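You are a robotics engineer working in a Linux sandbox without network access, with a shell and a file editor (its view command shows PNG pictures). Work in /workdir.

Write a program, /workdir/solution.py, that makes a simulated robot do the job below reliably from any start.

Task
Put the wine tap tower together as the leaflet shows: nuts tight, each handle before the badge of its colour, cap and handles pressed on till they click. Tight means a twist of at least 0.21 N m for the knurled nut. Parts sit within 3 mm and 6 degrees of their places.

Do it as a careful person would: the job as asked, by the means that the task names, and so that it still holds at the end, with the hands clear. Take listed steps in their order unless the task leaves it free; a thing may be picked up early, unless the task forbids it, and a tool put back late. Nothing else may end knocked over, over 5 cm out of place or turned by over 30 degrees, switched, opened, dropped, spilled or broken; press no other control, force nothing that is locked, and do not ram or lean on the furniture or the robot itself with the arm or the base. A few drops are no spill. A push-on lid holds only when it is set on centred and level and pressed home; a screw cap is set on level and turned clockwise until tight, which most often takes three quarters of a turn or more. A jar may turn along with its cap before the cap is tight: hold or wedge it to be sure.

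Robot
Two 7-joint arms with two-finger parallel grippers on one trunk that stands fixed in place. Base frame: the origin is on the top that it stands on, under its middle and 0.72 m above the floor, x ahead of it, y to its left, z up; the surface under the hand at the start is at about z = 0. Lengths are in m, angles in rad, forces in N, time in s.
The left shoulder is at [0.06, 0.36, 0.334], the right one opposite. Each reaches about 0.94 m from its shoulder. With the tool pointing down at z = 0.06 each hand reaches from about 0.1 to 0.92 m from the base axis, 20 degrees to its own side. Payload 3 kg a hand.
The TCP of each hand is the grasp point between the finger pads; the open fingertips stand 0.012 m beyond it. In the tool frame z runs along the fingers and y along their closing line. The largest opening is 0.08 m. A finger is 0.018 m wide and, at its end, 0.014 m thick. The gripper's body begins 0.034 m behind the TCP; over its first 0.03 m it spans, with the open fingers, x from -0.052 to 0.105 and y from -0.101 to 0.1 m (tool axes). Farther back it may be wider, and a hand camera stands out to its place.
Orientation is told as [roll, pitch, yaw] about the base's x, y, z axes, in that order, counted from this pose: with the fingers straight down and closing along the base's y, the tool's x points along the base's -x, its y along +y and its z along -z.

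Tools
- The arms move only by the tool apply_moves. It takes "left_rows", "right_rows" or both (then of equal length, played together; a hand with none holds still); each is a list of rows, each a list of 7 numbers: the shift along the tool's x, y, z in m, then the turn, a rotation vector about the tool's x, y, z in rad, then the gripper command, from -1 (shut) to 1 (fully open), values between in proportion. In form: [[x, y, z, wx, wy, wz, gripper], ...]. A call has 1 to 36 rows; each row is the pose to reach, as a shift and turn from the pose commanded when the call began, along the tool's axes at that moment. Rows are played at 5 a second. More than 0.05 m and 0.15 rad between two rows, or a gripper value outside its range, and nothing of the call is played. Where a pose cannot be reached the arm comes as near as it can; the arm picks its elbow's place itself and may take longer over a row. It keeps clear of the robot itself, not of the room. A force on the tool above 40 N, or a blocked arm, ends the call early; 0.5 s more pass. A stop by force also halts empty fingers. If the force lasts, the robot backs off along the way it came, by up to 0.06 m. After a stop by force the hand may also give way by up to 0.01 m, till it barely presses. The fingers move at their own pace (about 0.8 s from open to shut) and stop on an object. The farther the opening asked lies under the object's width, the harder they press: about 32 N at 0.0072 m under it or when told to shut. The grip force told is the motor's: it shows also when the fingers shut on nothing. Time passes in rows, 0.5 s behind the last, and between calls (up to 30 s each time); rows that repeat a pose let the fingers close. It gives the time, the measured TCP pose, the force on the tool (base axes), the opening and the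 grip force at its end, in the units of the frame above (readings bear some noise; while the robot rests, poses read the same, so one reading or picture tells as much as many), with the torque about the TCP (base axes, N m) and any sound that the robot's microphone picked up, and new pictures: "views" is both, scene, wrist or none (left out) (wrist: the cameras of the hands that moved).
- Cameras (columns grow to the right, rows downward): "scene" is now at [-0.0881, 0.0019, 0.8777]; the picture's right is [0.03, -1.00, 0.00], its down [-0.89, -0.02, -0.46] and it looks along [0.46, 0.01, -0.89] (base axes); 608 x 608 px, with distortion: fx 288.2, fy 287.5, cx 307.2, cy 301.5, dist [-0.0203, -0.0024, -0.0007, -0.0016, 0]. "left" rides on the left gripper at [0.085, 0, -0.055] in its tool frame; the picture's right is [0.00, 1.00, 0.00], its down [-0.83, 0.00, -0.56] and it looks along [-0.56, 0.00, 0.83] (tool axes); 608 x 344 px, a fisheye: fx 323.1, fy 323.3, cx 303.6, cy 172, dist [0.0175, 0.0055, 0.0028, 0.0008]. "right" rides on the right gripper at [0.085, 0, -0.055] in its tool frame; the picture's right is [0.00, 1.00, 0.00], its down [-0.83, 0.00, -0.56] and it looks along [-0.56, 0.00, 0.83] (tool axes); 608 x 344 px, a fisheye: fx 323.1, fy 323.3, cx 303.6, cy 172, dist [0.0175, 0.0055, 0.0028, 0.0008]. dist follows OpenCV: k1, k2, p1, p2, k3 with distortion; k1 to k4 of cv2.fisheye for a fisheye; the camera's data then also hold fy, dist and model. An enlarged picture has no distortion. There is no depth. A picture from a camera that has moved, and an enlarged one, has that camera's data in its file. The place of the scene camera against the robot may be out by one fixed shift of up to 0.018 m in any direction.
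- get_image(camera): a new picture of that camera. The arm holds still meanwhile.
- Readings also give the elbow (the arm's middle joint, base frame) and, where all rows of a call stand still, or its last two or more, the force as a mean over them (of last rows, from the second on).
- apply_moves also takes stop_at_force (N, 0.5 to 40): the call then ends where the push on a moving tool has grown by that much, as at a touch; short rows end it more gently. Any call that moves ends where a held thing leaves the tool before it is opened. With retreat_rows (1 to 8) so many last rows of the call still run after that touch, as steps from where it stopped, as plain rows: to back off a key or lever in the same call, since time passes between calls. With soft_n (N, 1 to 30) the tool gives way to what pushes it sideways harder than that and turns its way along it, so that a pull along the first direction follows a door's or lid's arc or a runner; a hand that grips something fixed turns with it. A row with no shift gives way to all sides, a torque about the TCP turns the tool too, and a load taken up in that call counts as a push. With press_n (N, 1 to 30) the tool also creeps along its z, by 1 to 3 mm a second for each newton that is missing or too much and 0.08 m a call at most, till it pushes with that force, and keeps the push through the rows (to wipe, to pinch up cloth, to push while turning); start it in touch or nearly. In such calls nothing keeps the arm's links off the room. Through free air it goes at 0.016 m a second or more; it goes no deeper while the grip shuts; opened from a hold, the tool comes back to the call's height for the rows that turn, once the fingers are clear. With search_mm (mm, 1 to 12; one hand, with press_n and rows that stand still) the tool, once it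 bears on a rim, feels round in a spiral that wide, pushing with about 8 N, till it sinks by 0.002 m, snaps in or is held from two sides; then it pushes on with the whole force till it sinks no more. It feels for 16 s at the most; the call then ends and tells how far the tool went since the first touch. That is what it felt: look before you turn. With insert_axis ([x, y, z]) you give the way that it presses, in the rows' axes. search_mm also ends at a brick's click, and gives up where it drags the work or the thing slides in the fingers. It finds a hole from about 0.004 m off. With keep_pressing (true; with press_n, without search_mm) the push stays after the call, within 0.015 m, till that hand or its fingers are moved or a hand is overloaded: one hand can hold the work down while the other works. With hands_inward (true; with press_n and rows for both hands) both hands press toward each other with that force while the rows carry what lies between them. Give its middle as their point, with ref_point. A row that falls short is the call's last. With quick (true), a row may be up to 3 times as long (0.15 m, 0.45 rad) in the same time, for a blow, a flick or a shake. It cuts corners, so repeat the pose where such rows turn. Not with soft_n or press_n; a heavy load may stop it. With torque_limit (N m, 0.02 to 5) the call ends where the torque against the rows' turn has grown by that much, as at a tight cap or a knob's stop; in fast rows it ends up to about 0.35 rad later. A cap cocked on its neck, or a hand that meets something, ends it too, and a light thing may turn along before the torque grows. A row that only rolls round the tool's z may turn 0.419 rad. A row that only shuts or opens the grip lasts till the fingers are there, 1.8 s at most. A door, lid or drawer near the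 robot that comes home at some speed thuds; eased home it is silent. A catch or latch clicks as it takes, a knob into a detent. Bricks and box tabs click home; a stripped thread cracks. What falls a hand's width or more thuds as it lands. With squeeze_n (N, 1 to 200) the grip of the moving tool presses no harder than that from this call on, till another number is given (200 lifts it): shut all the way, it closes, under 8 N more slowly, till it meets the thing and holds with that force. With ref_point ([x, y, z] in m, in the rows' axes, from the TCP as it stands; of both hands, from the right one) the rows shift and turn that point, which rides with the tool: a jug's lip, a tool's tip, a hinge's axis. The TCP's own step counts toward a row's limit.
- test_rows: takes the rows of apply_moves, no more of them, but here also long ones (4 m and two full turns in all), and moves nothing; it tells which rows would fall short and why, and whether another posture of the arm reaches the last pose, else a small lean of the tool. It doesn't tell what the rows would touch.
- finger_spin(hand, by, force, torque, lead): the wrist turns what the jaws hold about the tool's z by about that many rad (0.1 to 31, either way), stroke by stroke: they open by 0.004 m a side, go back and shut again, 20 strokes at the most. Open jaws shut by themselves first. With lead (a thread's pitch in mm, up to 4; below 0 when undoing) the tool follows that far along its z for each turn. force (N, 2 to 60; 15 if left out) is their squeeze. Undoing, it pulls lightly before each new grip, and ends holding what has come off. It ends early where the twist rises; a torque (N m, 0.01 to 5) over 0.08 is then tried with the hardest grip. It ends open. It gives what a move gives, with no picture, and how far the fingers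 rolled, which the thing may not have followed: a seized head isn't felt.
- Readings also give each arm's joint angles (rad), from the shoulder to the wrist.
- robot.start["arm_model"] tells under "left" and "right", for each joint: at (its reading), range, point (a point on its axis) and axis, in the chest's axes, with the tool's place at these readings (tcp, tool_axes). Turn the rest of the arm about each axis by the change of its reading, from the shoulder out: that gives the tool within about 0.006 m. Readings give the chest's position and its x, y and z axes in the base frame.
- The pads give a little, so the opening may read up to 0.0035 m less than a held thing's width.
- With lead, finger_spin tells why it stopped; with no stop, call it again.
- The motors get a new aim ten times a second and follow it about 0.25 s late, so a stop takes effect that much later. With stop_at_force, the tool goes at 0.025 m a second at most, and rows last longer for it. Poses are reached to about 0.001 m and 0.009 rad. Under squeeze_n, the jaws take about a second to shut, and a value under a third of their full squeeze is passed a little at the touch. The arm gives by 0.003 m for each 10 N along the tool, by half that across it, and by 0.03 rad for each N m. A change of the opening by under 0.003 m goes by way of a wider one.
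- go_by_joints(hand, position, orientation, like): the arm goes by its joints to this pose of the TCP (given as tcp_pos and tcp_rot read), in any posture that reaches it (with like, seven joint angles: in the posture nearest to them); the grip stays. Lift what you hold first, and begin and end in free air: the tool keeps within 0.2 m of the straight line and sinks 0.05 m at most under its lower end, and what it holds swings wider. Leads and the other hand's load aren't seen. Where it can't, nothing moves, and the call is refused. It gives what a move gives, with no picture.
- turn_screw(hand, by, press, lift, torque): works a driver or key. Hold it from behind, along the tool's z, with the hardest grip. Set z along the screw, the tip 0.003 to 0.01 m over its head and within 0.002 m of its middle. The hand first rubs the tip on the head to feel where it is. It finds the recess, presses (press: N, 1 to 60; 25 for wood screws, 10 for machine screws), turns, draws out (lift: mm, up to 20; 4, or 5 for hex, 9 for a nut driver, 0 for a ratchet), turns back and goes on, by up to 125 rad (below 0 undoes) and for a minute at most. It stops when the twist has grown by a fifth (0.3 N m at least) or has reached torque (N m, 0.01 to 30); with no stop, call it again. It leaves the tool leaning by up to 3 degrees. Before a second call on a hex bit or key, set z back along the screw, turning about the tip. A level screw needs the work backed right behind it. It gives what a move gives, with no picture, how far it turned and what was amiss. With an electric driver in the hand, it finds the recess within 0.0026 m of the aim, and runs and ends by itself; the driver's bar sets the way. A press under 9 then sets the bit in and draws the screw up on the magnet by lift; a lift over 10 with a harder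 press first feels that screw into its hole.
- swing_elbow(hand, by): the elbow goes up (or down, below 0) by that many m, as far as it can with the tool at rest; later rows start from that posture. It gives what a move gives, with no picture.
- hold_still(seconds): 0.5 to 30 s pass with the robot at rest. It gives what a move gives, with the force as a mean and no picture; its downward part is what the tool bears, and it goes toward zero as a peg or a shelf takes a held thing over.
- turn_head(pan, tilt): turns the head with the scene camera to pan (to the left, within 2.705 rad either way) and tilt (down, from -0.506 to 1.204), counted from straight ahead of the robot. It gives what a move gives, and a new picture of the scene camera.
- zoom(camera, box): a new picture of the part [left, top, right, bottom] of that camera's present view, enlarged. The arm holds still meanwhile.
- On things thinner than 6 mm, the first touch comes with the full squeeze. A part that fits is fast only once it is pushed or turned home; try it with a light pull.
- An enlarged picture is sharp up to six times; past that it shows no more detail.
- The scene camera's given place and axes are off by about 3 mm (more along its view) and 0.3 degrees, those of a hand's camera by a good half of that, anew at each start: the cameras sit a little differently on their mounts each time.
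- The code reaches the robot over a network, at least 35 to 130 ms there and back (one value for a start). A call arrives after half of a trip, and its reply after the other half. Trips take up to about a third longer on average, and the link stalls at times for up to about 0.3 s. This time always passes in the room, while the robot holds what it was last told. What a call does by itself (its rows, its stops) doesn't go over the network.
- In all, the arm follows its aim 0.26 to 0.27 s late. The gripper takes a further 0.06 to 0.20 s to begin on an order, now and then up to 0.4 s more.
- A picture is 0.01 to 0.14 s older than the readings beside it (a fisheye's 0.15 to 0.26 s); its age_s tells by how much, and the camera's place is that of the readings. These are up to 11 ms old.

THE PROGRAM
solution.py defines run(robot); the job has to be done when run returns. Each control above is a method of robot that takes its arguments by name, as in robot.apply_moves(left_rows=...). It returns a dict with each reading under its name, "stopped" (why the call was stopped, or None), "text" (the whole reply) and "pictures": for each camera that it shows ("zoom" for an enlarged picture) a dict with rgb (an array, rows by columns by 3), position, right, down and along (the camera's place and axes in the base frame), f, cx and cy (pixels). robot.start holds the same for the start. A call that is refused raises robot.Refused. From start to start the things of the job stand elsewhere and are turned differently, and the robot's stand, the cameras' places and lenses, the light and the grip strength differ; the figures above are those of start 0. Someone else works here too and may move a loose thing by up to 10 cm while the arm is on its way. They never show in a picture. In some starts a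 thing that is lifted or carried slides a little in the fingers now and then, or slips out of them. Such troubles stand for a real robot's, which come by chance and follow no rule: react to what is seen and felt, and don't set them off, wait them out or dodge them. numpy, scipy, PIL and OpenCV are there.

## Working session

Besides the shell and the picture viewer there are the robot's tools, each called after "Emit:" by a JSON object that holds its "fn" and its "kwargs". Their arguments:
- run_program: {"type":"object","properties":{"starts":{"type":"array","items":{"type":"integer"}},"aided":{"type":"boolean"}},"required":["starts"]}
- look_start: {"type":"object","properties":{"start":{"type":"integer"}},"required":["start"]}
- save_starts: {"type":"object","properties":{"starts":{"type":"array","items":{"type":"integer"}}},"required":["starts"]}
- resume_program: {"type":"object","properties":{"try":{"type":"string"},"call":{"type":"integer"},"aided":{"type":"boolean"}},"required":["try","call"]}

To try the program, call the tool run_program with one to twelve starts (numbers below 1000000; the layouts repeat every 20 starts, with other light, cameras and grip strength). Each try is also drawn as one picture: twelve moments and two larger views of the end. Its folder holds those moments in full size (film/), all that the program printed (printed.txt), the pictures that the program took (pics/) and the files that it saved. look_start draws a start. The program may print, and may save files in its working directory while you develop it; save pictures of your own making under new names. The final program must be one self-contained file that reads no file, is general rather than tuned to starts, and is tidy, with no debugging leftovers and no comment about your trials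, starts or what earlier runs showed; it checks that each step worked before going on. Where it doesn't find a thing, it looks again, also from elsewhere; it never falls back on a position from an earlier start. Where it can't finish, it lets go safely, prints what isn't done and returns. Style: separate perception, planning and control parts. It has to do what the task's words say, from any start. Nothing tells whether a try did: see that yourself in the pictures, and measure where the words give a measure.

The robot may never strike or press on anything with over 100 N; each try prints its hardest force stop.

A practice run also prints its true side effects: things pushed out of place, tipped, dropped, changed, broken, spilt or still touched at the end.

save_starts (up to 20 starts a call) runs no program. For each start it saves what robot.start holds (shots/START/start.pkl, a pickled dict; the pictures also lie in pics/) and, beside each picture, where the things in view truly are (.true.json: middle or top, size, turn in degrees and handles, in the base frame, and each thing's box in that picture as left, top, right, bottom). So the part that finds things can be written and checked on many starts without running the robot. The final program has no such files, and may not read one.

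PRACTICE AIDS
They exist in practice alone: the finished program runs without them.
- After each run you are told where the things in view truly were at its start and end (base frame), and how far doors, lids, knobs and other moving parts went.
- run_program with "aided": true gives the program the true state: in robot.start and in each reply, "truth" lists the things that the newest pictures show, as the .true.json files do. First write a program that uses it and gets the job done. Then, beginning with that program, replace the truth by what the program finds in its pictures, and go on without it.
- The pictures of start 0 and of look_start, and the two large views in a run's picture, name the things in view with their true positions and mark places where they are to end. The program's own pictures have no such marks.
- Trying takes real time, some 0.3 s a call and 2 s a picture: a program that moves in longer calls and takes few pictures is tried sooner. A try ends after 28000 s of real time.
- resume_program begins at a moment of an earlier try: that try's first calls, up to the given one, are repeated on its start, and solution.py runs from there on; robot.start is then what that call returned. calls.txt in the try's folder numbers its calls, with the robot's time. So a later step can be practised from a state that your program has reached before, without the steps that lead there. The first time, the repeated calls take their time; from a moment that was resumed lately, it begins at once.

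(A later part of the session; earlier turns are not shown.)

```bash
cd /workdir; cat src/a_*.py
```

```text
"""Puts the wine tap tower together in the order of its leaflet.

The file has five parts: models of the things, perception, planning, control and the job.
Lengths are in metres, profiles of round things in millimetres.
"""
import heapq
import math
from copy import copy
from dataclasses import dataclass, field, replace
from functools import partial
from itertools import islice

import cv2
import numpy as np
from scipy.ndimage import gaussian_filter1d
from scipy.optimize import least_squares, linear_sum_assignment
from scipy.spatial import cKDTree
from scipy.spatial.transform import Rotation

UP = np.array([0.0, 0.0, 1.0])


class Trouble(Exception):
    """A step did not work out."""


class Hopeless(Exception):
    """A step cannot be done, and trying again is of no use."""


def unit(vector):
    return vector / np.linalg.norm(vector, axis=-1, keepdims=True)


def dot(a, b):
    return (a * b).sum(axis=-1, keepdims=True)


def swung(vector, axis, angle):
    """A vector turned about an axis that stands square to it."""
    return np.cos(angle) * vector + np.sin(angle) * np.cross(axis, vector)


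def wrapped(angle):
    return (angle + math.pi) % (2 * math.pi) - math.pi


def turn(rotation_vector):
    return Rotation.from_rotvec(rotation_vector).as_matrix()


def frame_along(axis):
    """Some right-handed axes, as columns, whose z is the given axis."""
    x = unit(np.cross(np.eye(3)[np.argmin(np.abs(axis))], axis))
    return np.stack([x, np.cross(axis, x), axis], axis=1)


def span(reach, step):
    count = int(round(reach / step))
    return np.arange(-count, count + 1) * step


def grid(*axes):
    return np.stack(np.meshgrid(*axes, indexing="ij"), axis=-1).reshape(-1, len(axes))


def circle(radius, height, angles):
    return np.stack([radius * np.cos(angles), radius * np.sin(angles), np.full_like(angles, height)], axis=1)


def headings(count, tilt):
    return circle(math.sin(tilt), math.cos(tilt), np.arange(count) * 2 * math.pi / count)


def level_gap(a, b):
    return math.hypot(a[0] - b[0], a[1] - b[1])


# ======================================================================================
# Models of the things
# ======================================================================================

def skin(profile, spacing):
    """Points all over the surface that a profile sweeps round the z axis."""
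    rings = []
    for corner, side in zip(profile, np.roll(profile, -1, axis=0) - profile):
        for share in np.arange(0, 1, spacing / np.linalg.norm(side)):
            radius, height = corner + share * side
            count = max(1, math.ceil(2 * math.pi * radius / spacing))
            rings.append(circle(radius, height, np.arange(count) * 2 * math.pi / count))
    return np.concatenate(rings)


class Shape:
    """A turned body. Its profile (radius, height) runs from the foot outward, up and back in."""

    CELL = 0.0002
    SPACING = 0.0012

    def __init__(self, profile, creases, knurl=None):
        """creases: the corners of the profile that show as a line even inside the silhouette. knurl: the side that has ribs."""
        self.profile = np.array(profile, float) / 1000
        self.creases, self.knurl = creases, knurl
        self.radius, self.height = self.profile.max(axis=0)
        self.sides = np.roll(self.profile, -1, axis=0) - self.profile
        self.normals = unit(self.sides[:, ::-1] * [1, -1])
        section = np.zeros((round(self.height / self.CELL) + 2, round(self.radius / self.CELL) + 2), np.uint8)
        cv2.fillPoly(section, [np.round(self.profile / self.CELL).astype(np.int32)], 1)
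        self.section = cv2.erode(section, np.ones((3, 3), np.uint8)).astype(bool)
        cloud = np.random.default_rng(0).uniform([-self.radius, -self.radius, 0], [self.radius, self.radius, self.height], (4000, 3))
        self.core = cloud[self.contains(cloud)][:60]
        self.skin = skin(self.profile, max(0.003, self.radius / 6))

    def contains(self, points):
        row = np.round(points[..., 2] / self.CELL).astype(int)
        column = np.round(np.hypot(points[..., 0], points[..., 1]) / self.CELL).astype(int)
        within = (row >= 0) & (row < self.section.shape[0]) & (column < self.section.shape[1])
        return within & self.section[row * within, column * within]

    def outline(self, eye):
        """The points of the lines that an eye sees on the body, and the lines' directions there."""
        distance, bearing = math.hypot(eye[0], eye[1]) + 1e-9, math.atan2(eye[1], eye[0])
        points, tangents = [], []
        for index, (radius, height) in enumerate(self.profile):
            side, normal = self.sides[index], self.normals[index]
            if radius > 0:
                count = math.ceil(2 * math.pi * radius / self.SPACING)
                angles = np.arange(count) * 2 * math.pi / count
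                sight = np.stack([distance * np.cos(angles - bearing) - radius, np.full(count, eye[2] - height)], axis=1)
                before, after = sight @ self.normals[index - 1] > 0, sight @ normal > 0
                angles = angles[before | after if index in self.creases else before ^ after]
                points.append(circle(radius, height, angles))
                tangents.append(circle(1.0, 0.0, angles + math.pi / 2))
            if abs(normal[0]) > 1e-6 and radius + abs(side[0]) > 0:
                cosine = (radius - normal[1] * (eye[2] - height) / normal[0]) / distance
                count = round(np.linalg.norm(side) / self.SPACING)
                if abs(cosine) < 1 and count:
                    along = self.profile[index] + (np.arange(count)[:, None] + 0.5) / count * side
                    ribs = span(0.6, 0.4) if index == self.knurl and distance > 2 * abs(eye[2] - height) else ()
                    for angle in bearing + np.array([math.acos(cosine), -math.acos(cosine), *ribs]):
                        plane = np.array([[math.cos(angle), math.sin(angle), 0], UP])
                        points.append(along @ plane)
                        tangents.append(np.tile(unit(side) @ plane, (count, 1)))
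        points, tangents = np.concatenate(points), np.concatenate(tangents)
        steps = np.geomspace(0.0008, self.height + 2 * self.radius, 40)
        hidden = self.contains(points[:, None] + unit(eye - points)[:, None] * steps[:, None]).any(axis=1)
        return points[~hidden], tangents[~hidden]


class Rim:
    """The flat, ring-shaped end of a tube; its foot is the middle of that ring."""

    height = 0.0

    def __init__(self, *radii):
        self.radius = max(radii) / 1000
        angles = np.linspace(0, 2 * math.pi, 60, endpoint=False)
        self.lines = (np.concatenate([circle(radius / 1000, 0.0, angles) for radius in radii]),
                      np.concatenate([circle(1.0, 0.0, angles + math.pi / 2) for _ in radii]))
        self.core = circle(np.mean(radii) / 1000, 0.0, angles[::3])

    def outline(self, _eye):
        return self.lines


@dataclass(frozen=True, eq=False)
class Kind:
    name: str
    shape: Shape
    colour: str
    count: int = 1
    grips: tuple = ()           # where along its axis the pads may take it; the first is for a part that stands
    grip_width: float = 0.0     # at the first of them
    play: float = 0.011         # how much wider than the part the fingers are opened
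    seat: float = 0.0           # the height of its foot over the rim that it is put on
    sunk: float = 0.0           # how much of its foot its holder hides
    bore: float = 0.0           # the height at which its hole for the lever begins
    clicks: bool = False
    rests: tuple = ()           # the tilts in which it may lie after a fall, each with the number of headings to tell apart

    @property
    def long(self):
        return self.shape.height > 4 * self.shape.radius

    @property
    def leeway(self):
        """How far from its middle a part may show in a picture of the table."""
        return 0.005 + self.shape.height / 2


COLOURS = ("green", "yellow", "pink", "red")
LEVER = Kind("lever", Shape([(0, 0), (5.8, 0), (7.5, 2), (7.5, 9), (6.7, 10.3), (6.7, 12.7), (7.4, 14), (7.4, 22), (4.15, 22),
                             (4.15, 57.4), (3, 59), (0, 59)], creases=(7, 10)),
             "brass", count=4, grips=(0.048, 0.038, 0.011), grip_width=0.008, seat=-0.022, sunk=0.015, rests=((0.75, 16), (1.6, 32)))
WASHER = Kind("washer", Shape([(5.4, 0), (9.7, 0), (10.15, 0.5), (10.15, 7.5), (9.7, 8), (5.4, 8), (4.6, 7.2), (4.6, 0.8)],
                              creases=(3, 4, 5, 6)),
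              "white", count=4, grips=(0.004,), grip_width=0.020, play=0.0075, rests=((0.5, 6), (1.0, 10), (1.57, 13)))
NUT = Kind("nut", Shape([(11.3, 0), (15, 0), (16, 1), (16, 19), (13, 22), (4.95, 22), (4.95, 19), (11.3, 19)],
                        creases=(0, 4, 5), knurl=2),
           "steel", count=4, grips=(0.021, 0.011, 0.003), grip_width=0.0315, play=0.0075, seat=-0.003, bore=0.019,
           rests=((0.45, 6), (1.57, 24), (2.7, 6), (3.14, 1)))
CAP = Kind("cap", Shape([(0, 0), (32, 0), (34.4, 3), (34.4, 11), (39, 11), (39, 14), (26, 20), (12, 21.6), (7, 22), (7, 25),
                         (11.9, 27.8), (11.9, 39), (9, 42), (0, 42)], creases=(5, 12)),
           "steel", grips=(0.035,), grip_width=0.024, seat=-0.011, sunk=0.012, clicks=True,
           rests=((0.18, 6), (0.4, 12), (2.3, 16), (3.14, 1)))
HANDLE_SHAPE = Shape([(0, 0), (8.85, 0), (8.85, 9), (8.85, 20), (11, 42), (12.15, 60), (12.65, 69), (11.35, 75.3), (6.4, 79), (0, 80)],
                     creases=(2,))
HANDLES = {colour: Kind(f"{colour} handle", HANDLE_SHAPE, colour, grips=(0.065, 0.048, 0.030), grip_width=0.0245, seat=0.017,
                        sunk=0.010, clicks=True, rests=((1.52, 32),)) for colour in COLOURS}
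KINDS = (CAP, LEVER, WASHER, NUT, *HANDLES.values())
TAP = Kind("tap", Rim(11.0, 8.93), "steel")
COLUMN = Kind("column", Rim(38.0, 35.0), "steel")

TAP_HEIGHT, TAP_SPACING = 0.204, 0.088
COLUMN_HEIGHT, COLUMN_SETBACK = 0.232, 0.100
BADGE_HEIGHT, BADGE_SETBACK = 0.211, 0.056
TRAY_HEIGHT = 0.008
LEAFLET_WIDTH, LEAFLET_LENGTH, LEAFLET_LEAN = 0.426, 0.302, 0.55
THREAD_LEAD, THREAD_LENGTH = 0.002, 0.006


@dataclass(eq=False)
class Body:
    """A thing of some kind at some place."""
    kind: Kind
    foot: np.ndarray
    axis: np.ndarray = field(default_factory=UP.copy)
    sunk: float = 0.0
    score: float = 0.0

    def at(self, height):
        return self.foot + height * self.axis

    @property
    def middle(self):
        return self.at(self.kind.shape.height / 2)

    @property
    def tip(self):
        return self.at(self.kind.shape.height)

    @property
    def tilt(self):
        return math.acos(np.clip(self.axis[2], -1, 1))

    @property
    def skin(self):
        return self.place(self.kind.shape.skin)

    @property
    def lowest(self):
        return self.skin[:, 2].min()

    def place(self, points):
        return self.foot + points @ frame_along(self.axis).T

    def hides(self, eye, points):
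        steps = np.arange(0.0005, 0.07, 0.001)[:, None]
        return self.kind.shape.contains((points[:, None] + unit(eye - points)[:, None] * steps - self.foot) @ frame_along(self.axis)).any(axis=1)

    def moved(self, shift, rotation=np.eye(3), pivot=np.zeros(3)):
        return replace(self, foot=pivot + shift + rotation @ (self.foot - pivot), axis=rotation @ self.axis)

    def tilted(self, axis):
        """Turned about its middle."""
        return replace(self, foot=self.middle - axis * self.kind.shape.height / 2, axis=axis)

    def facing(self, direction):
        """A washer has two like ends: it is told with the one as its tip that points more nearly this way."""
        return self.tilted(-self.axis) if self.kind is WASHER and self.axis @ direction < 0 else self


@dataclass
class Tower:
    taps: list          # from left to right
    column: Body
    colours: list       # of the badge behind each tap

    @property
    def axes(self):
        """Columns: toward its back, toward its left, up."""
        left = unit((self.taps[0].foot - self.taps[-1].foot) * [1, 1, 0])
        return np.stack([np.cross(left, UP), left, UP], axis=1)


# A pose of a hand is [x, y, z, yaw, pitch]. Its fingers always close along a level line, and a
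# pitch above zero raises its camera.

def tool_axes(pose):
    cy, sy, cp, sp = math.cos(pose[3]), math.sin(pose[3]), math.cos(pose[4]), math.sin(pose[4])
    return np.array([[-cy * cp, -sy, -cy * sp], [-sy * cp, cy, -sy * sp], [sp, 0, -cp]])


def shifted(pose, shift):
    return pose + [*shift, 0, 0]


def offset(pose, origin):
    """What has to be added to the origin to give the pose, the shorter way round."""
    return np.concatenate([pose[:3] - origin[:3], wrapped(pose[3:] - origin[3:])])


def hand_blocks(opening):
    """The half of the hand with y above zero, in tool axes: lower corners and upper corners. The finger comes first."""
    inner = opening / 2
    blocks = np.array([[(-0.009, inner, -0.007), (0.009, inner + 0.014, 0.012)],
                       [(-0.010, inner + 0.005, -0.016), (0.010, inner + 0.021, -0.007)],
                       [(-0.011, inner + 0.002, -0.034), (0.011, inner + 0.026, -0.016)],
                       [(-0.022, 0, -0.050), (0.022, 0.106, -0.031)],
                       [(-0.033, 0, -0.106), (0.033, 0.106, -0.050)],
                       [(-0.055, 0, -0.084), (-0.029, 0.019, -0.039)],
                       [(0.069, 0, -0.084), (0.111, 0.016, -0.042)],
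                       [(0.028, 0, -0.097), (0.080, 0.010, -0.058)],
                       [(-0.046, 0, -0.150), (0.046, 0.032, -0.106)],
                       [(-0.035, 0, -0.150), (0.035, 0.058, -0.106)],
                       [(-0.026, 0, -0.138), (0.026, 0.092, -0.106)]])
    return blocks[:, 0], blocks[:, 1]
```

```bash
cd /workdir; cat src/f_*.py
```

```text
# ======================================================================================
# The job
# ======================================================================================

class Job:
    ATTEMPTS = 14
    WIDE = 0.17         # the radius of a picture that takes in a whole tray
    TIGHT = 0.32        # N m, half as much again as is asked

    def __init__(self, robot):
        self.link = Link(robot)
        self.arms = {name: Arm(self.link, name) for name in ("left", "right")}
        self.cameras = Cameras(self.link, self.arms)
        self.world = World({hand: arm.reach for hand, arm in self.arms.items()}, np.array(robot.start["pictures"]["scene"]["position"]))
        self.tower, self.active = None, None
        self.levers = {}        # by the number of the tap
        self.pictures = []      # of the table as it was last known
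        self.hints = []         # places where something may have changed since
        self.mirages = []       # parts that were not there when the hand came
        self.failures = []      # grasps that did not work

    # ---------------------------------------------------------------- getting about

    def reach_any(self, arm, stances):
        """Brings the arm into the first of these stances to which it finds a way. Returns whether there was one."""
        router = Router(arm.reach, max(arm.opening, arm.width), self.world.obstacles(arm.name), arm.load)
        for stance in stances:
            while len(router.barred) < 12 and (route := router.route(arm.stance, stance)):
                barred = arm.travel(route)
                if barred is None:
                    return True
                router.barred.append(barred)
        return False

    def reach(self, arm, *poses):
        """Brings the hand to the first pose, in a stance that suits the others as well."""
        return self.reach_any(arm, arm.reach.stances(poses, self.world.obstacles(arm.name))[:6:2])

    def go(self, arm, *poses):
        if not self.reach(arm, *poses):
            raise Trouble(f"there is no free way for the {arm.name} hand")

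    def rest(self, arm):
        if np.abs(arm.pose - arm.reach.rest.pose).max() > 0.02:
            self.go(arm, arm.reach.rest.pose)

    def rest_both(self):
        for arm in self.arms.values():
            self.rest(arm)

    def use(self, hand):
        """That hand's arm, with the other one out of its way."""
        for arm in self.arms.values():
            if arm.name != hand:
                self.rest(arm)
        self.active = self.arms[hand]
        return self.active

    def nearest_hand(self, place):
        return min(self.arms, key=lambda hand: level_gap(self.arms[hand].reach.shoulder, place))

    def look(self, arm, target, radius, known=()):
        arm.hold(2)
        return self.cameras.view(arm.name, target, radius, known)

    def look_at(self, arm, body, margin):
        """A close picture of a part."""
        shape = body.kind.shape
        stems = [lever for lever in self.levers.values() if body.kind in (WASHER, NUT) and level_gap(lever.foot, body.foot) < 0.01]
        return self.look(arm, body.at((body.sunk + shape.height) / 2), margin + math.hypot(shape.radius, 0.4 * shape.height), stems)

    # ---------------------------------------------------------------- getting to know the room

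    def find_tower(self):
        for pan in (0.0, 0.5, -0.5):
            self.cameras.turn_head(pan, 1.1)
            for ahead, aside in ((0.4, 0.0), (0.4, 0.2), (0.4, -0.2), (0.6, 0.0)):
                tower = find_tower(self.cameras.view("scene", turn(pan * UP) @ [ahead, aside, TAP_HEIGHT], 0.27))
                if tower:
                    return tower
        raise Trouble("the tower is not to be seen")

    def calibrate_on(self, tap):
        """Looks at a tap from several sides with the nearer hand. Corrects that hand's camera, and returns the tap."""
        arm = self.use(self.nearest_hand(tap.foot))
        side = math.copysign(1, arm.reach.shoulder[1])
        self.go(arm, np.array([*(tap.foot + 0.14 * UP), 0.0, 0.45]))
        views = [self.look(arm, tap.foot, 0.045)]
        rims = sweep(views[0], tap, 0.6)
        if not rims:
            raise Trouble(f"the {arm.name} hand's camera does not find the tap")
        tap = rims[0]
        for yaw, pitch, height in ((0.0, 0.6, 0.075), (0.0, 0.1, 0.06), (0.8, 0.0, 0.075), (-1.2, 0.25, 0.08), (-2.5, 0.0, 0.075)):
            if self.reach(arm, np.array([*(tap.foot + height * UP), yaw * side, pitch])):
                views.append(self.look(arm, tap.foot, 0.02))
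        self.cameras.errors[arm.name], tap = calibrate(views, tap, [0.002] * 3 + [0.003] * 3, [0.02, 0.02, FIXED])
        return tap

    def measure_rim(self, rim):
        arm = self.use(self.nearest_hand(rim.foot))
        for height, yaw in ((0.09, 0.0), (0.13, 0.5)):
            self.go(arm, np.array([*(rim.foot + height * UP), yaw, 0.4]))
            view = self.look(arm, rim.foot, rim.kind.shape.radius + 0.015)
            start = best_shift(rim, [view], grid(span(0.008, 0.0005), span(0.008, 0.0005), [0]), 0.0005)
            fit = refine(start, [view], [0.002, 0.002, FIXED, FIXED, FIXED, FIXED])
            if fit.score > 0.6:
                return fit
        raise Trouble(f"a {rim.kind.name} is not where the others say")

    def measure_tower(self):
        self.rest_both()
        rough = self.find_tower()
        self.world.set_tower(rough)
        room = self.cameras.view("scene", rough.column.foot * [1, 1, 0], 0.75)
        self.world.set_leaflet(*find_leaflet(room))
        first, last = self.calibrate_on(rough.taps[0]), self.calibrate_on(rough.taps[-1])
        taps = [replace(first, foot=foot) for foot in np.linspace(first.foot, last.foot, 4)]
        tower = replace(rough, taps=taps)
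        middle = (first.foot + last.foot) / 2 + tower.axes @ [COLUMN_SETBACK, 0, COLUMN_HEIGHT - TAP_HEIGHT]
        tower.column = replace(rough.column, foot=middle)
        self.world.set_tower(tower)
        tower.taps[1:3] = [self.measure_rim(tap) for tap in taps[1:3]]
        tower.column = self.measure_rim(tower.column)
        self.world.set_tower(tower)
        self.tower = tower
        self.cameras.shift_head(rough, tower)
        room.correct(self.cameras.errors["scene"])
        self.world.set_leaflet(*find_leaflet(room))

    def round_tower(self, backs, lefts):
        """Places on the table, told from the tower's foot."""
        return self.tower.column.foot * [1, 1, 0] + grid(backs, lefts, [0]) @ self.tower.axes.T

    def look_twice(self, spot, radius):
        """Two pictures of a spot from different places, if the nearer hand can get them."""
        arm = self.use(self.nearest_hand(spot))
        spot, views = spot * [1, 1, 0] + 0.02 * UP, []
        for pose in vantages(spot, self.world.obstacles(), self.cameras.lenses[arm.name][1]):
            if (not views or np.linalg.norm(pose[:3] - arm.position) > 0.09) and self.reach(arm, pose):
                arm.set_fingers(0.08)
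                views.append(self.look(arm, spot, radius))
            if len(views) == 2:
                return views
        return None

    def survey(self, circles, traces=None):
        """Looks at the parts within these circles. Kinds of which some are missing are also looked for on their sides."""
        def covered(part, views):
            return part.middle[2] < 0.12 and all(view.shows(view.pixel(part.middle), 1.3 * part.kind.shape.radius * view.scale(part.middle))
                                                 for view in views)

        def unchanged(part):
            return traces is not None and traces.query(part.middle[:2])[0] > part.kind.leeway

        def note(found, views):
            self.world.note([part for part in found if covered(part, views) and sum(same_thing(part, other) for other in self.mirages) < 2])

        pairs = [views for circle in circles if (views := self.look_twice(*circle))]
        lost = self.world.missing()
        self.world.loose = [part for part in self.world.loose if unchanged(part) or not any(covered(part, views) for views in pairs)]
        for views in pairs:
            note(find_parts(views, [kind for kind in KINDS if self.world.spare(kind)]), views)
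        lost = {*lost, *self.world.missing()} if self.pictures else ()
        for views in pairs:
            note(find_parts(views, lost, True, traces), views)

    def take_stock(self):
        """Finds the parts on their trays: roughly with the head's camera, then with those of the hands."""
        self.rest_both()
        sightings = [body.middle for body in apart([body for spot in self.round_tower([-0.1], [0.34, -0.34, 0.0])
                                                    for body in candidates(self.cameras.view("scene", spot, 0.2), KINDS, False, 0.72)])]
        spots = []
        while sightings:
            group = [place for place in sightings if level_gap(place, sightings[0]) < 0.25]
            spots.append((np.min(group, axis=0) + np.max(group, axis=0)) / 2)
            sightings = [place for place in sightings[1:] if level_gap(place, spots[-1]) > 0.125]
        self.survey([(spot, self.WIDE) for spot in spots])
        if self.world.missing():
            self.survey([(spot + [0.04, 0, 0], self.WIDE) for spot in spots])
        self.world.add_holders(self.tower)

    def picture_table(self):
        self.rest_both()
        self.pictures = [self.cameras.view("scene", spot, 0.4) for spot in self.round_tower([-0.1], [0.25, -0.35])]

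    def review(self):
        """Finds out what has become of the parts since the table was last pictured."""
        before, hints, self.hints = self.pictures, self.hints, []
        self.picture_table()
        points = np.concatenate([*map(changes, before, self.pictures), *(hint + grid(span(0.02, 0.005), span(0.02, 0.005), [0]) for hint in hints)])
        points = points[(np.abs(points[:, 1]) < BENCH_SIDE + 0.02) & (points[:, 0] < BENCH_BACK + 0.02) & (points[:, 0] > 0)] * [1, 1, 0]
        if len(points):
            self.survey(patches(points)[:6], cKDTree(points[:, :2]))
        if hints and self.world.missing():
            self.survey([(hints[-1], self.WIDE)])

    def search(self, kind, spots):
        """Goes on looking all over the table for a part of this kind, until one is known."""
        while not self.world.parts(kind):
            if not spots:
                raise Hopeless(f"no {kind.name} is to be found")
            self.survey([(spots.pop(0), self.WIDE)])

    # ---------------------------------------------------------------- moving one part

    def confirm(self, arm, part):
        """The part as the hand sees it from just above, provided that the plan for it still holds."""
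        seen = find_again(part, self.look_at(arm, part, 0.012))
        self.world.loose.remove(part)
        if seen is None:
            self.hints.append(part.middle)
            self.mirages.append(part)
            raise Trouble(f"the {part.kind.name} is no longer where it was")
        if np.linalg.norm((seen.middle - part.middle) * [1, 1, 0.6]) > 0.003 or seen.axis @ part.axis < 0.96:
            self.world.loose.append(seen.facing(UP))
            raise Trouble(f"the {part.kind.name} lies otherwise than it seemed to")
        return seen

    def close_on(self, arm, grasp):
        """Goes round the part from just above it, shuts the fingers and lifts it."""
        pose, name = grasp.pose.copy(), grasp.part.kind.name
        if arm.feel([pose], step=0.004):
            if arm.position[2] > pose[2] + 0.0025:
                raise Trouble(f"the fingers met something on their way round the {name}")
            pose[2] = arm.position[2] + 0.001
        arm.settle(pose)
        load = to_hand(grasp.part.facing(-arm.axes[:, 2]), arm.position, arm.axes)
        arm.set_fingers(Arm.SHUT, squeeze_n=200)
        if arm.width < Arm.EMPTY + 0.001 or grasp.skew < 0.2 and abs(arm.width - grasp.width) > 0.0035:
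            raise Trouble(f"the fingers did not close on the {name}")
        axis = unit(load.axis * [1, 0, 1]) if grasp.skew < 0.75 else load.axis
        arm.load = replace(load, foot=load.at(grasp.station) * [1, 0, 1] - grasp.station * axis, axis=axis)
        if arm.feel([grasp.above], step=0.005, force=15):
            raise Trouble(f"the {name} is stuck")

    def pick(self, plan):
        """Takes up a part. Returns the arm that holds it, and the opening at which its fingers are clear of it."""
        arm = self.use(plan.hand)
        self.failures.append(plan)
        arm.set_fingers(plan.opening)
        self.go(arm, plan.above, plan.pose)
        if not arm.can_reach(plan.pose):
            raise Trouble(f"the {arm.name} arm cannot come down to the {plan.part.kind.name}")
        grasp = plan.adapted(self.confirm(arm, plan.part))
        self.hints.append(grasp.part.middle)
        if abs(grasp.opening - plan.opening) > 0.001:
            arm.set_fingers(grasp.opening)
        opening = arm.opening
        arm.settle(grasp.above)
        try:
            self.close_on(arm, grasp)
        except Trouble:
            self.let_go(arm, opening, grasp.above)
            raise
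        self.hints.pop()
        return arm, opening

    def bring(self, arm, opening, goal):
        """Carries the load to just over a seat or a siding."""
        if not self.reach_any(arm, goal_stances(arm.load, opening, goal, arm.reach, self.world.obstacles(arm.name), arm.pose[3])[:5]):
            raise Trouble(f"there is no way to bring the {arm.load.kind.name} over its place")

    def check_load(self, arm, bias):
        """Sees how the part sits in the fingers now. Returns how far that moves its foot."""
        view = self.look_at(arm, arm.carried, 0.014)
        seen = find_in_hand(arm.carried, view, arm.position, arm.axes, bias)
        moved = np.linalg.norm(seen.foot - arm.carried.foot)
        if seen.score < (0.25 if moved < 0.002 else 0.4):
            raise Trouble(f"the {seen.kind.name} sits badly in the fingers")
        arm.load = to_hand(seen, arm.position, arm.axes)
        return moved

    def insert(self, arm, opening, seat, bias):
        """Lowers the load into the seat. Returns whether it got home; if not, it is drawn out again."""
        for _ in range(3):
            self.bring(arm, opening, seat)
            if self.check_load(arm, bias) < 0.004:
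                break
        waiting, close, entered, home = seat.way_in(arm.load, arm.pose[3])
        beyond = shifted(home, -0.005 * UP)
        self.link.sounds.clear()
        arm.settle(waiting)
        if not arm.feel([close], step=0.005):
            arm.settle(close)
            arm.feel([entered, beyond], step=0.0025)

        def short():
            return arm.position[2] - home[2] > (0.005 if seat.kind.clicks else 0.002) and not self.clicked()

        for reach in (3, 5):
            if short():
                before = arm.position[2]
                arm.press(4, search_mm=reach)
                if before - arm.position[2] > 0.0015 and short():
                    arm.feel([beyond], step=0.0025)
            if not seat.kind.clicks and seat.catches(arm.carried):
                return True
        if seat.kind.clicks and (not short() or seat.catches(arm.carried)) and self.click_home(arm):
            return True
        arm.feel([shifted(arm.pose, (waiting[2] - arm.position[2]) * UP)], step=0.005, force=15)
        return False

    def clicked(self):
        return any("snap" in sound or "click" in sound for sound in self.link.sounds)

    def click_home(self, arm):
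        for force in (12, 20, 28):
            arm.press(force)
            if self.clicked():
                return True
        return False

    def let_go(self, arm, opening, clear=None):
        """Opens the fingers, and takes the hand to a pose that is clear of the part, or else straight up."""
        arm.load = None
        arm.set_fingers(opening)
        arm.move(shifted(arm.pose, 0.05 * UP) if clear is None else clear)

    def set_down(self, arm, opening):
        """Lowers the load until it or the hand rests on something, and lets go."""
        arm.feel([shifted(arm.pose, -(arm.carried.lowest + 0.004) * UP)], step=0.004)
        self.hints.append(arm.carried.middle)
        self.let_go(arm, opening)

    def set_aside(self, arm, opening):
        self.bring(arm, opening, Siding(self.world.free_places(arm.position)))
        self.set_down(arm, opening)

    def make_way(self, parts):
        """Moves one of these parts, which no hand can use as they lie, or else what is in its way, to a free place."""
        for part in parts:
            grasp = clearing_grasp(part, Siding(self.world.free_places(part.middle)), self.world, self.arms, self.failures)
            if grasp is not None:
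                print(f"  the {grasp.part.kind.name} is moved to a free place first")
                self.set_aside(*self.pick(grasp))
                self.failures.pop()
                return
        if all(part.score > 0.85 for part in parts):
            raise Hopeless(f"no hand can get at the {parts[0].kind.name}")
        self.mirages += parts
        self.hints += [part.middle for part in parts]
        self.world.loose = [part for part in self.world.loose if part not in parts]

    def deliver(self, seat):
        """Takes a part to the seat, or does what has to come first. Returns whether a part was let go or lost at the seat."""
        parts = list(filter(seat.holds, self.world.parts(seat.kind))) or self.world.parts(seat.kind)
        grasp = choose_grasp(parts, seat, self.world, self.arms, self.failures)
        try:
            if grasp is None:
                self.make_way(parts)
                return False
            arm, opening = self.pick(grasp)
            try:
                if not any(self.insert(arm, opening, seat, bias) for bias in (0.3, 0.12, 0.0)):
                    raise Trouble(f"the {seat.kind.name} does not go home")
            except Trouble as trouble:
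                print(f"  {trouble}")
                self.set_aside(arm, opening)
                return False
        except Dropped as drop:
            print(f"  {drop}")
            self.active.set_fingers(drop.part.kind.grip_width + drop.part.kind.play)
            self.link.call("hold_still", seconds=3)
            return level_gap(drop.part.middle, seat.foot) < 0.03
        self.failures.pop()
        self.let_go(arm, opening)
        return True

    def inspect(self, body):
        """The part at or over that place on the tower, looked for from several sides; None if it is not there."""
        arm, seen = self.active, None
        for yaw in (None, 0.0, 0.9, -0.9):
            if yaw is not None and not self.reach(arm, np.array([*(body.tip + 0.06 * UP), yaw, 0.25])):
                continue
            view = self.look_at(arm, body, 0.018)
            fit = find_mounted(body, view)
            if fit.score > SEEN + 0.05 * (body.kind is WASHER) and view.coloured(fit) > 0.2:
                if in_place(fit, body):
                    return fit
                seen = fit if fit.foot[2] > body.foot[2] else seen
        return seen

    def mount(self, seat):
        """Brings a part to its seat, trying again after mishaps. Returns it as it then sits."""
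        spots = list(self.round_tower([0.15, -0.08, -0.3], [0.0, -0.25, 0.25, -0.48, 0.48]))
        self.mirages.clear()
        self.picture_table()
        for attempt in range(self.ATTEMPTS):
            try:
                if attempt:
                    self.review()
                self.search(seat.kind, spots)
                self.link.sounds.clear()
                seen = self.inspect(seat.body) if self.deliver(seat) else None
                if seen is not None and in_place(seen, seat.body) and (self.clicked() or not seat.kind.clicks):
                    self.world.mounted.append(seen)
                    return seen
                self.world.loose += [seen] * (seen is not None)
            except Trouble as trouble:
                print(f"  {trouble}")
                if self.active.load is not None:
                    raise
        raise Hopeless(f"the {seat.kind.name} could not be put on")

    # ---------------------------------------------------------------- screwing

    def screw_down(self, arm, nut, down):
        """Turns a nut in strokes with a light grip, then with the full one. Returns whether it withstood the twist twice running."""
        opening = NUT.grip_width + NUT.play
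        first, stroke = stroke_range(down.tip, opening + 0.002, arm.reach, self.world.obstacles(without=nut))

        def grip(height, force):
            arm.set_fingers(opening)
            back = wrapped(first - arm.pose[3] - stroke / 2) + stroke / 2
            if back > 0.1:
                arm.roll(-back, 0.4)
            arm.settle(np.array([*nut.foot[:2], height, first, 0.0]), 0.0007)
            arm.set_fingers(Arm.SHUT, squeeze_n=force)
            if abs(arm.width - NUT.grip_width) > 0.003:
                raise Trouble("the nut is not between the fingers")

        self.go(arm, *(np.array([*(nut.tip + rise * UP), yaw, 0.0]) for rise, yaw in ((0.04, first), (0, first), (0, first - stroke))))
        turned, proofs = 0.0, 0
        try:
            while turned < 40 and proofs < 2:
                height = max(nut.tip[2] - THREAD_LEAD * turned / (2 * math.pi), down.tip[2])
                if not proofs:
                    grip(height, 10)
                    angle, stiff = arm.roll(stroke, 0.2, torque_limit=0.11)
                    turned += angle
                    if not stiff and turned < 23:
                        continue
                grip(height, 200)
                angle, stiff = arm.roll(0.6, 0.02, torque_limit=self.TIGHT + float(np.clip(arm.reading("wrist_torque")[2], 0, 0.08)))
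                turned += angle
                proofs = proofs + 1 if stiff else 0
        finally:
            self.let_go(arm, opening)
        return proofs == 2

    def tighten(self, nut):
        down = nut.moved(-THREAD_LENGTH * UP)
        for _ in range(3):
            try:
                tight = self.screw_down(self.active, nut, down)
            except Trouble as trouble:
                print(f"  {trouble}")
                tight = False
            seen = self.inspect(down)
            if seen is not None:
                nut.foot = np.array([*down.foot[:2], seen.foot[2]])
                if tight and in_place(seen, down):
                    return
        raise Trouble("the nut does not screw down tight")

    # ---------------------------------------------------------------- the leaflet's steps

    def on_tap(self, kind, number):
        rim = self.tower.taps[number].foot
        if kind is LEVER:
            return Seat(kind, rim + kind.seat * UP, rim, -kind.seat - 0.001)
        return Seat(kind, rim + kind.seat * UP, self.levers[number].tip)

    def fit_cap(self):
        rim = self.tower.column.foot
        self.mount(Seat(CAP, rim + CAP.seat * UP, rim, CAP.sunk))

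    def fit_lever(self, number):
        self.levers[number] = self.mount(self.on_tap(LEVER, number))

    def fit_washer(self, number):
        self.mount(self.on_tap(WASHER, number))

    def fit_nut(self, number):
        seat = self.on_tap(NUT, number)
        nut = self.mount(seat)
        nut.foot, nut.axis = seat.foot, UP
        self.tighten(nut)

    def fit_handle(self, number):
        self.mount(self.on_tap(HANDLES[self.tower.colours[number]], number))

    def steps(self):
        """The name of each step, and what does it."""
        yield "the cap", self.fit_cap
        parts = (("lever", self.fit_lever), ("washer", self.fit_washer), ("nut", self.fit_nut))
        for fits, numbers in ((parts, (0,)), (parts, (1, 2, 3)), ((("handle", self.fit_handle),), (0, 1, 2, 3))):
            for name, fit in fits:
                for number in numbers:
                    yield f"the {name} of tap {number + 1}", partial(fit, number)

    def withdraw(self, arm):
        """Lowers what the hand may still hold until it rests on something, lets go and takes the hand away."""
        try:
            if arm.load is not None:
                self.set_down(arm, arm.width + arm.load.kind.play)
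            self.rest(arm)
        except (Trouble, Dropped) as trouble:
            print(f"  {trouble}")

    def run(self):
        to_do = dict(self.steps())
        try:
            self.measure_tower()
            self.take_stock()
            for name in list(to_do):
                to_do[name]()
                del to_do[name]
                print(f"done: {name}")
        except (Trouble, Hopeless) as trouble:
            print(f"stopped: {trouble}")
            print(f"not done: {', '.join(to_do)}")
        for arm in self.arms.values():
            self.withdraw(arm)


def run(robot):
    Job(robot).run()
```

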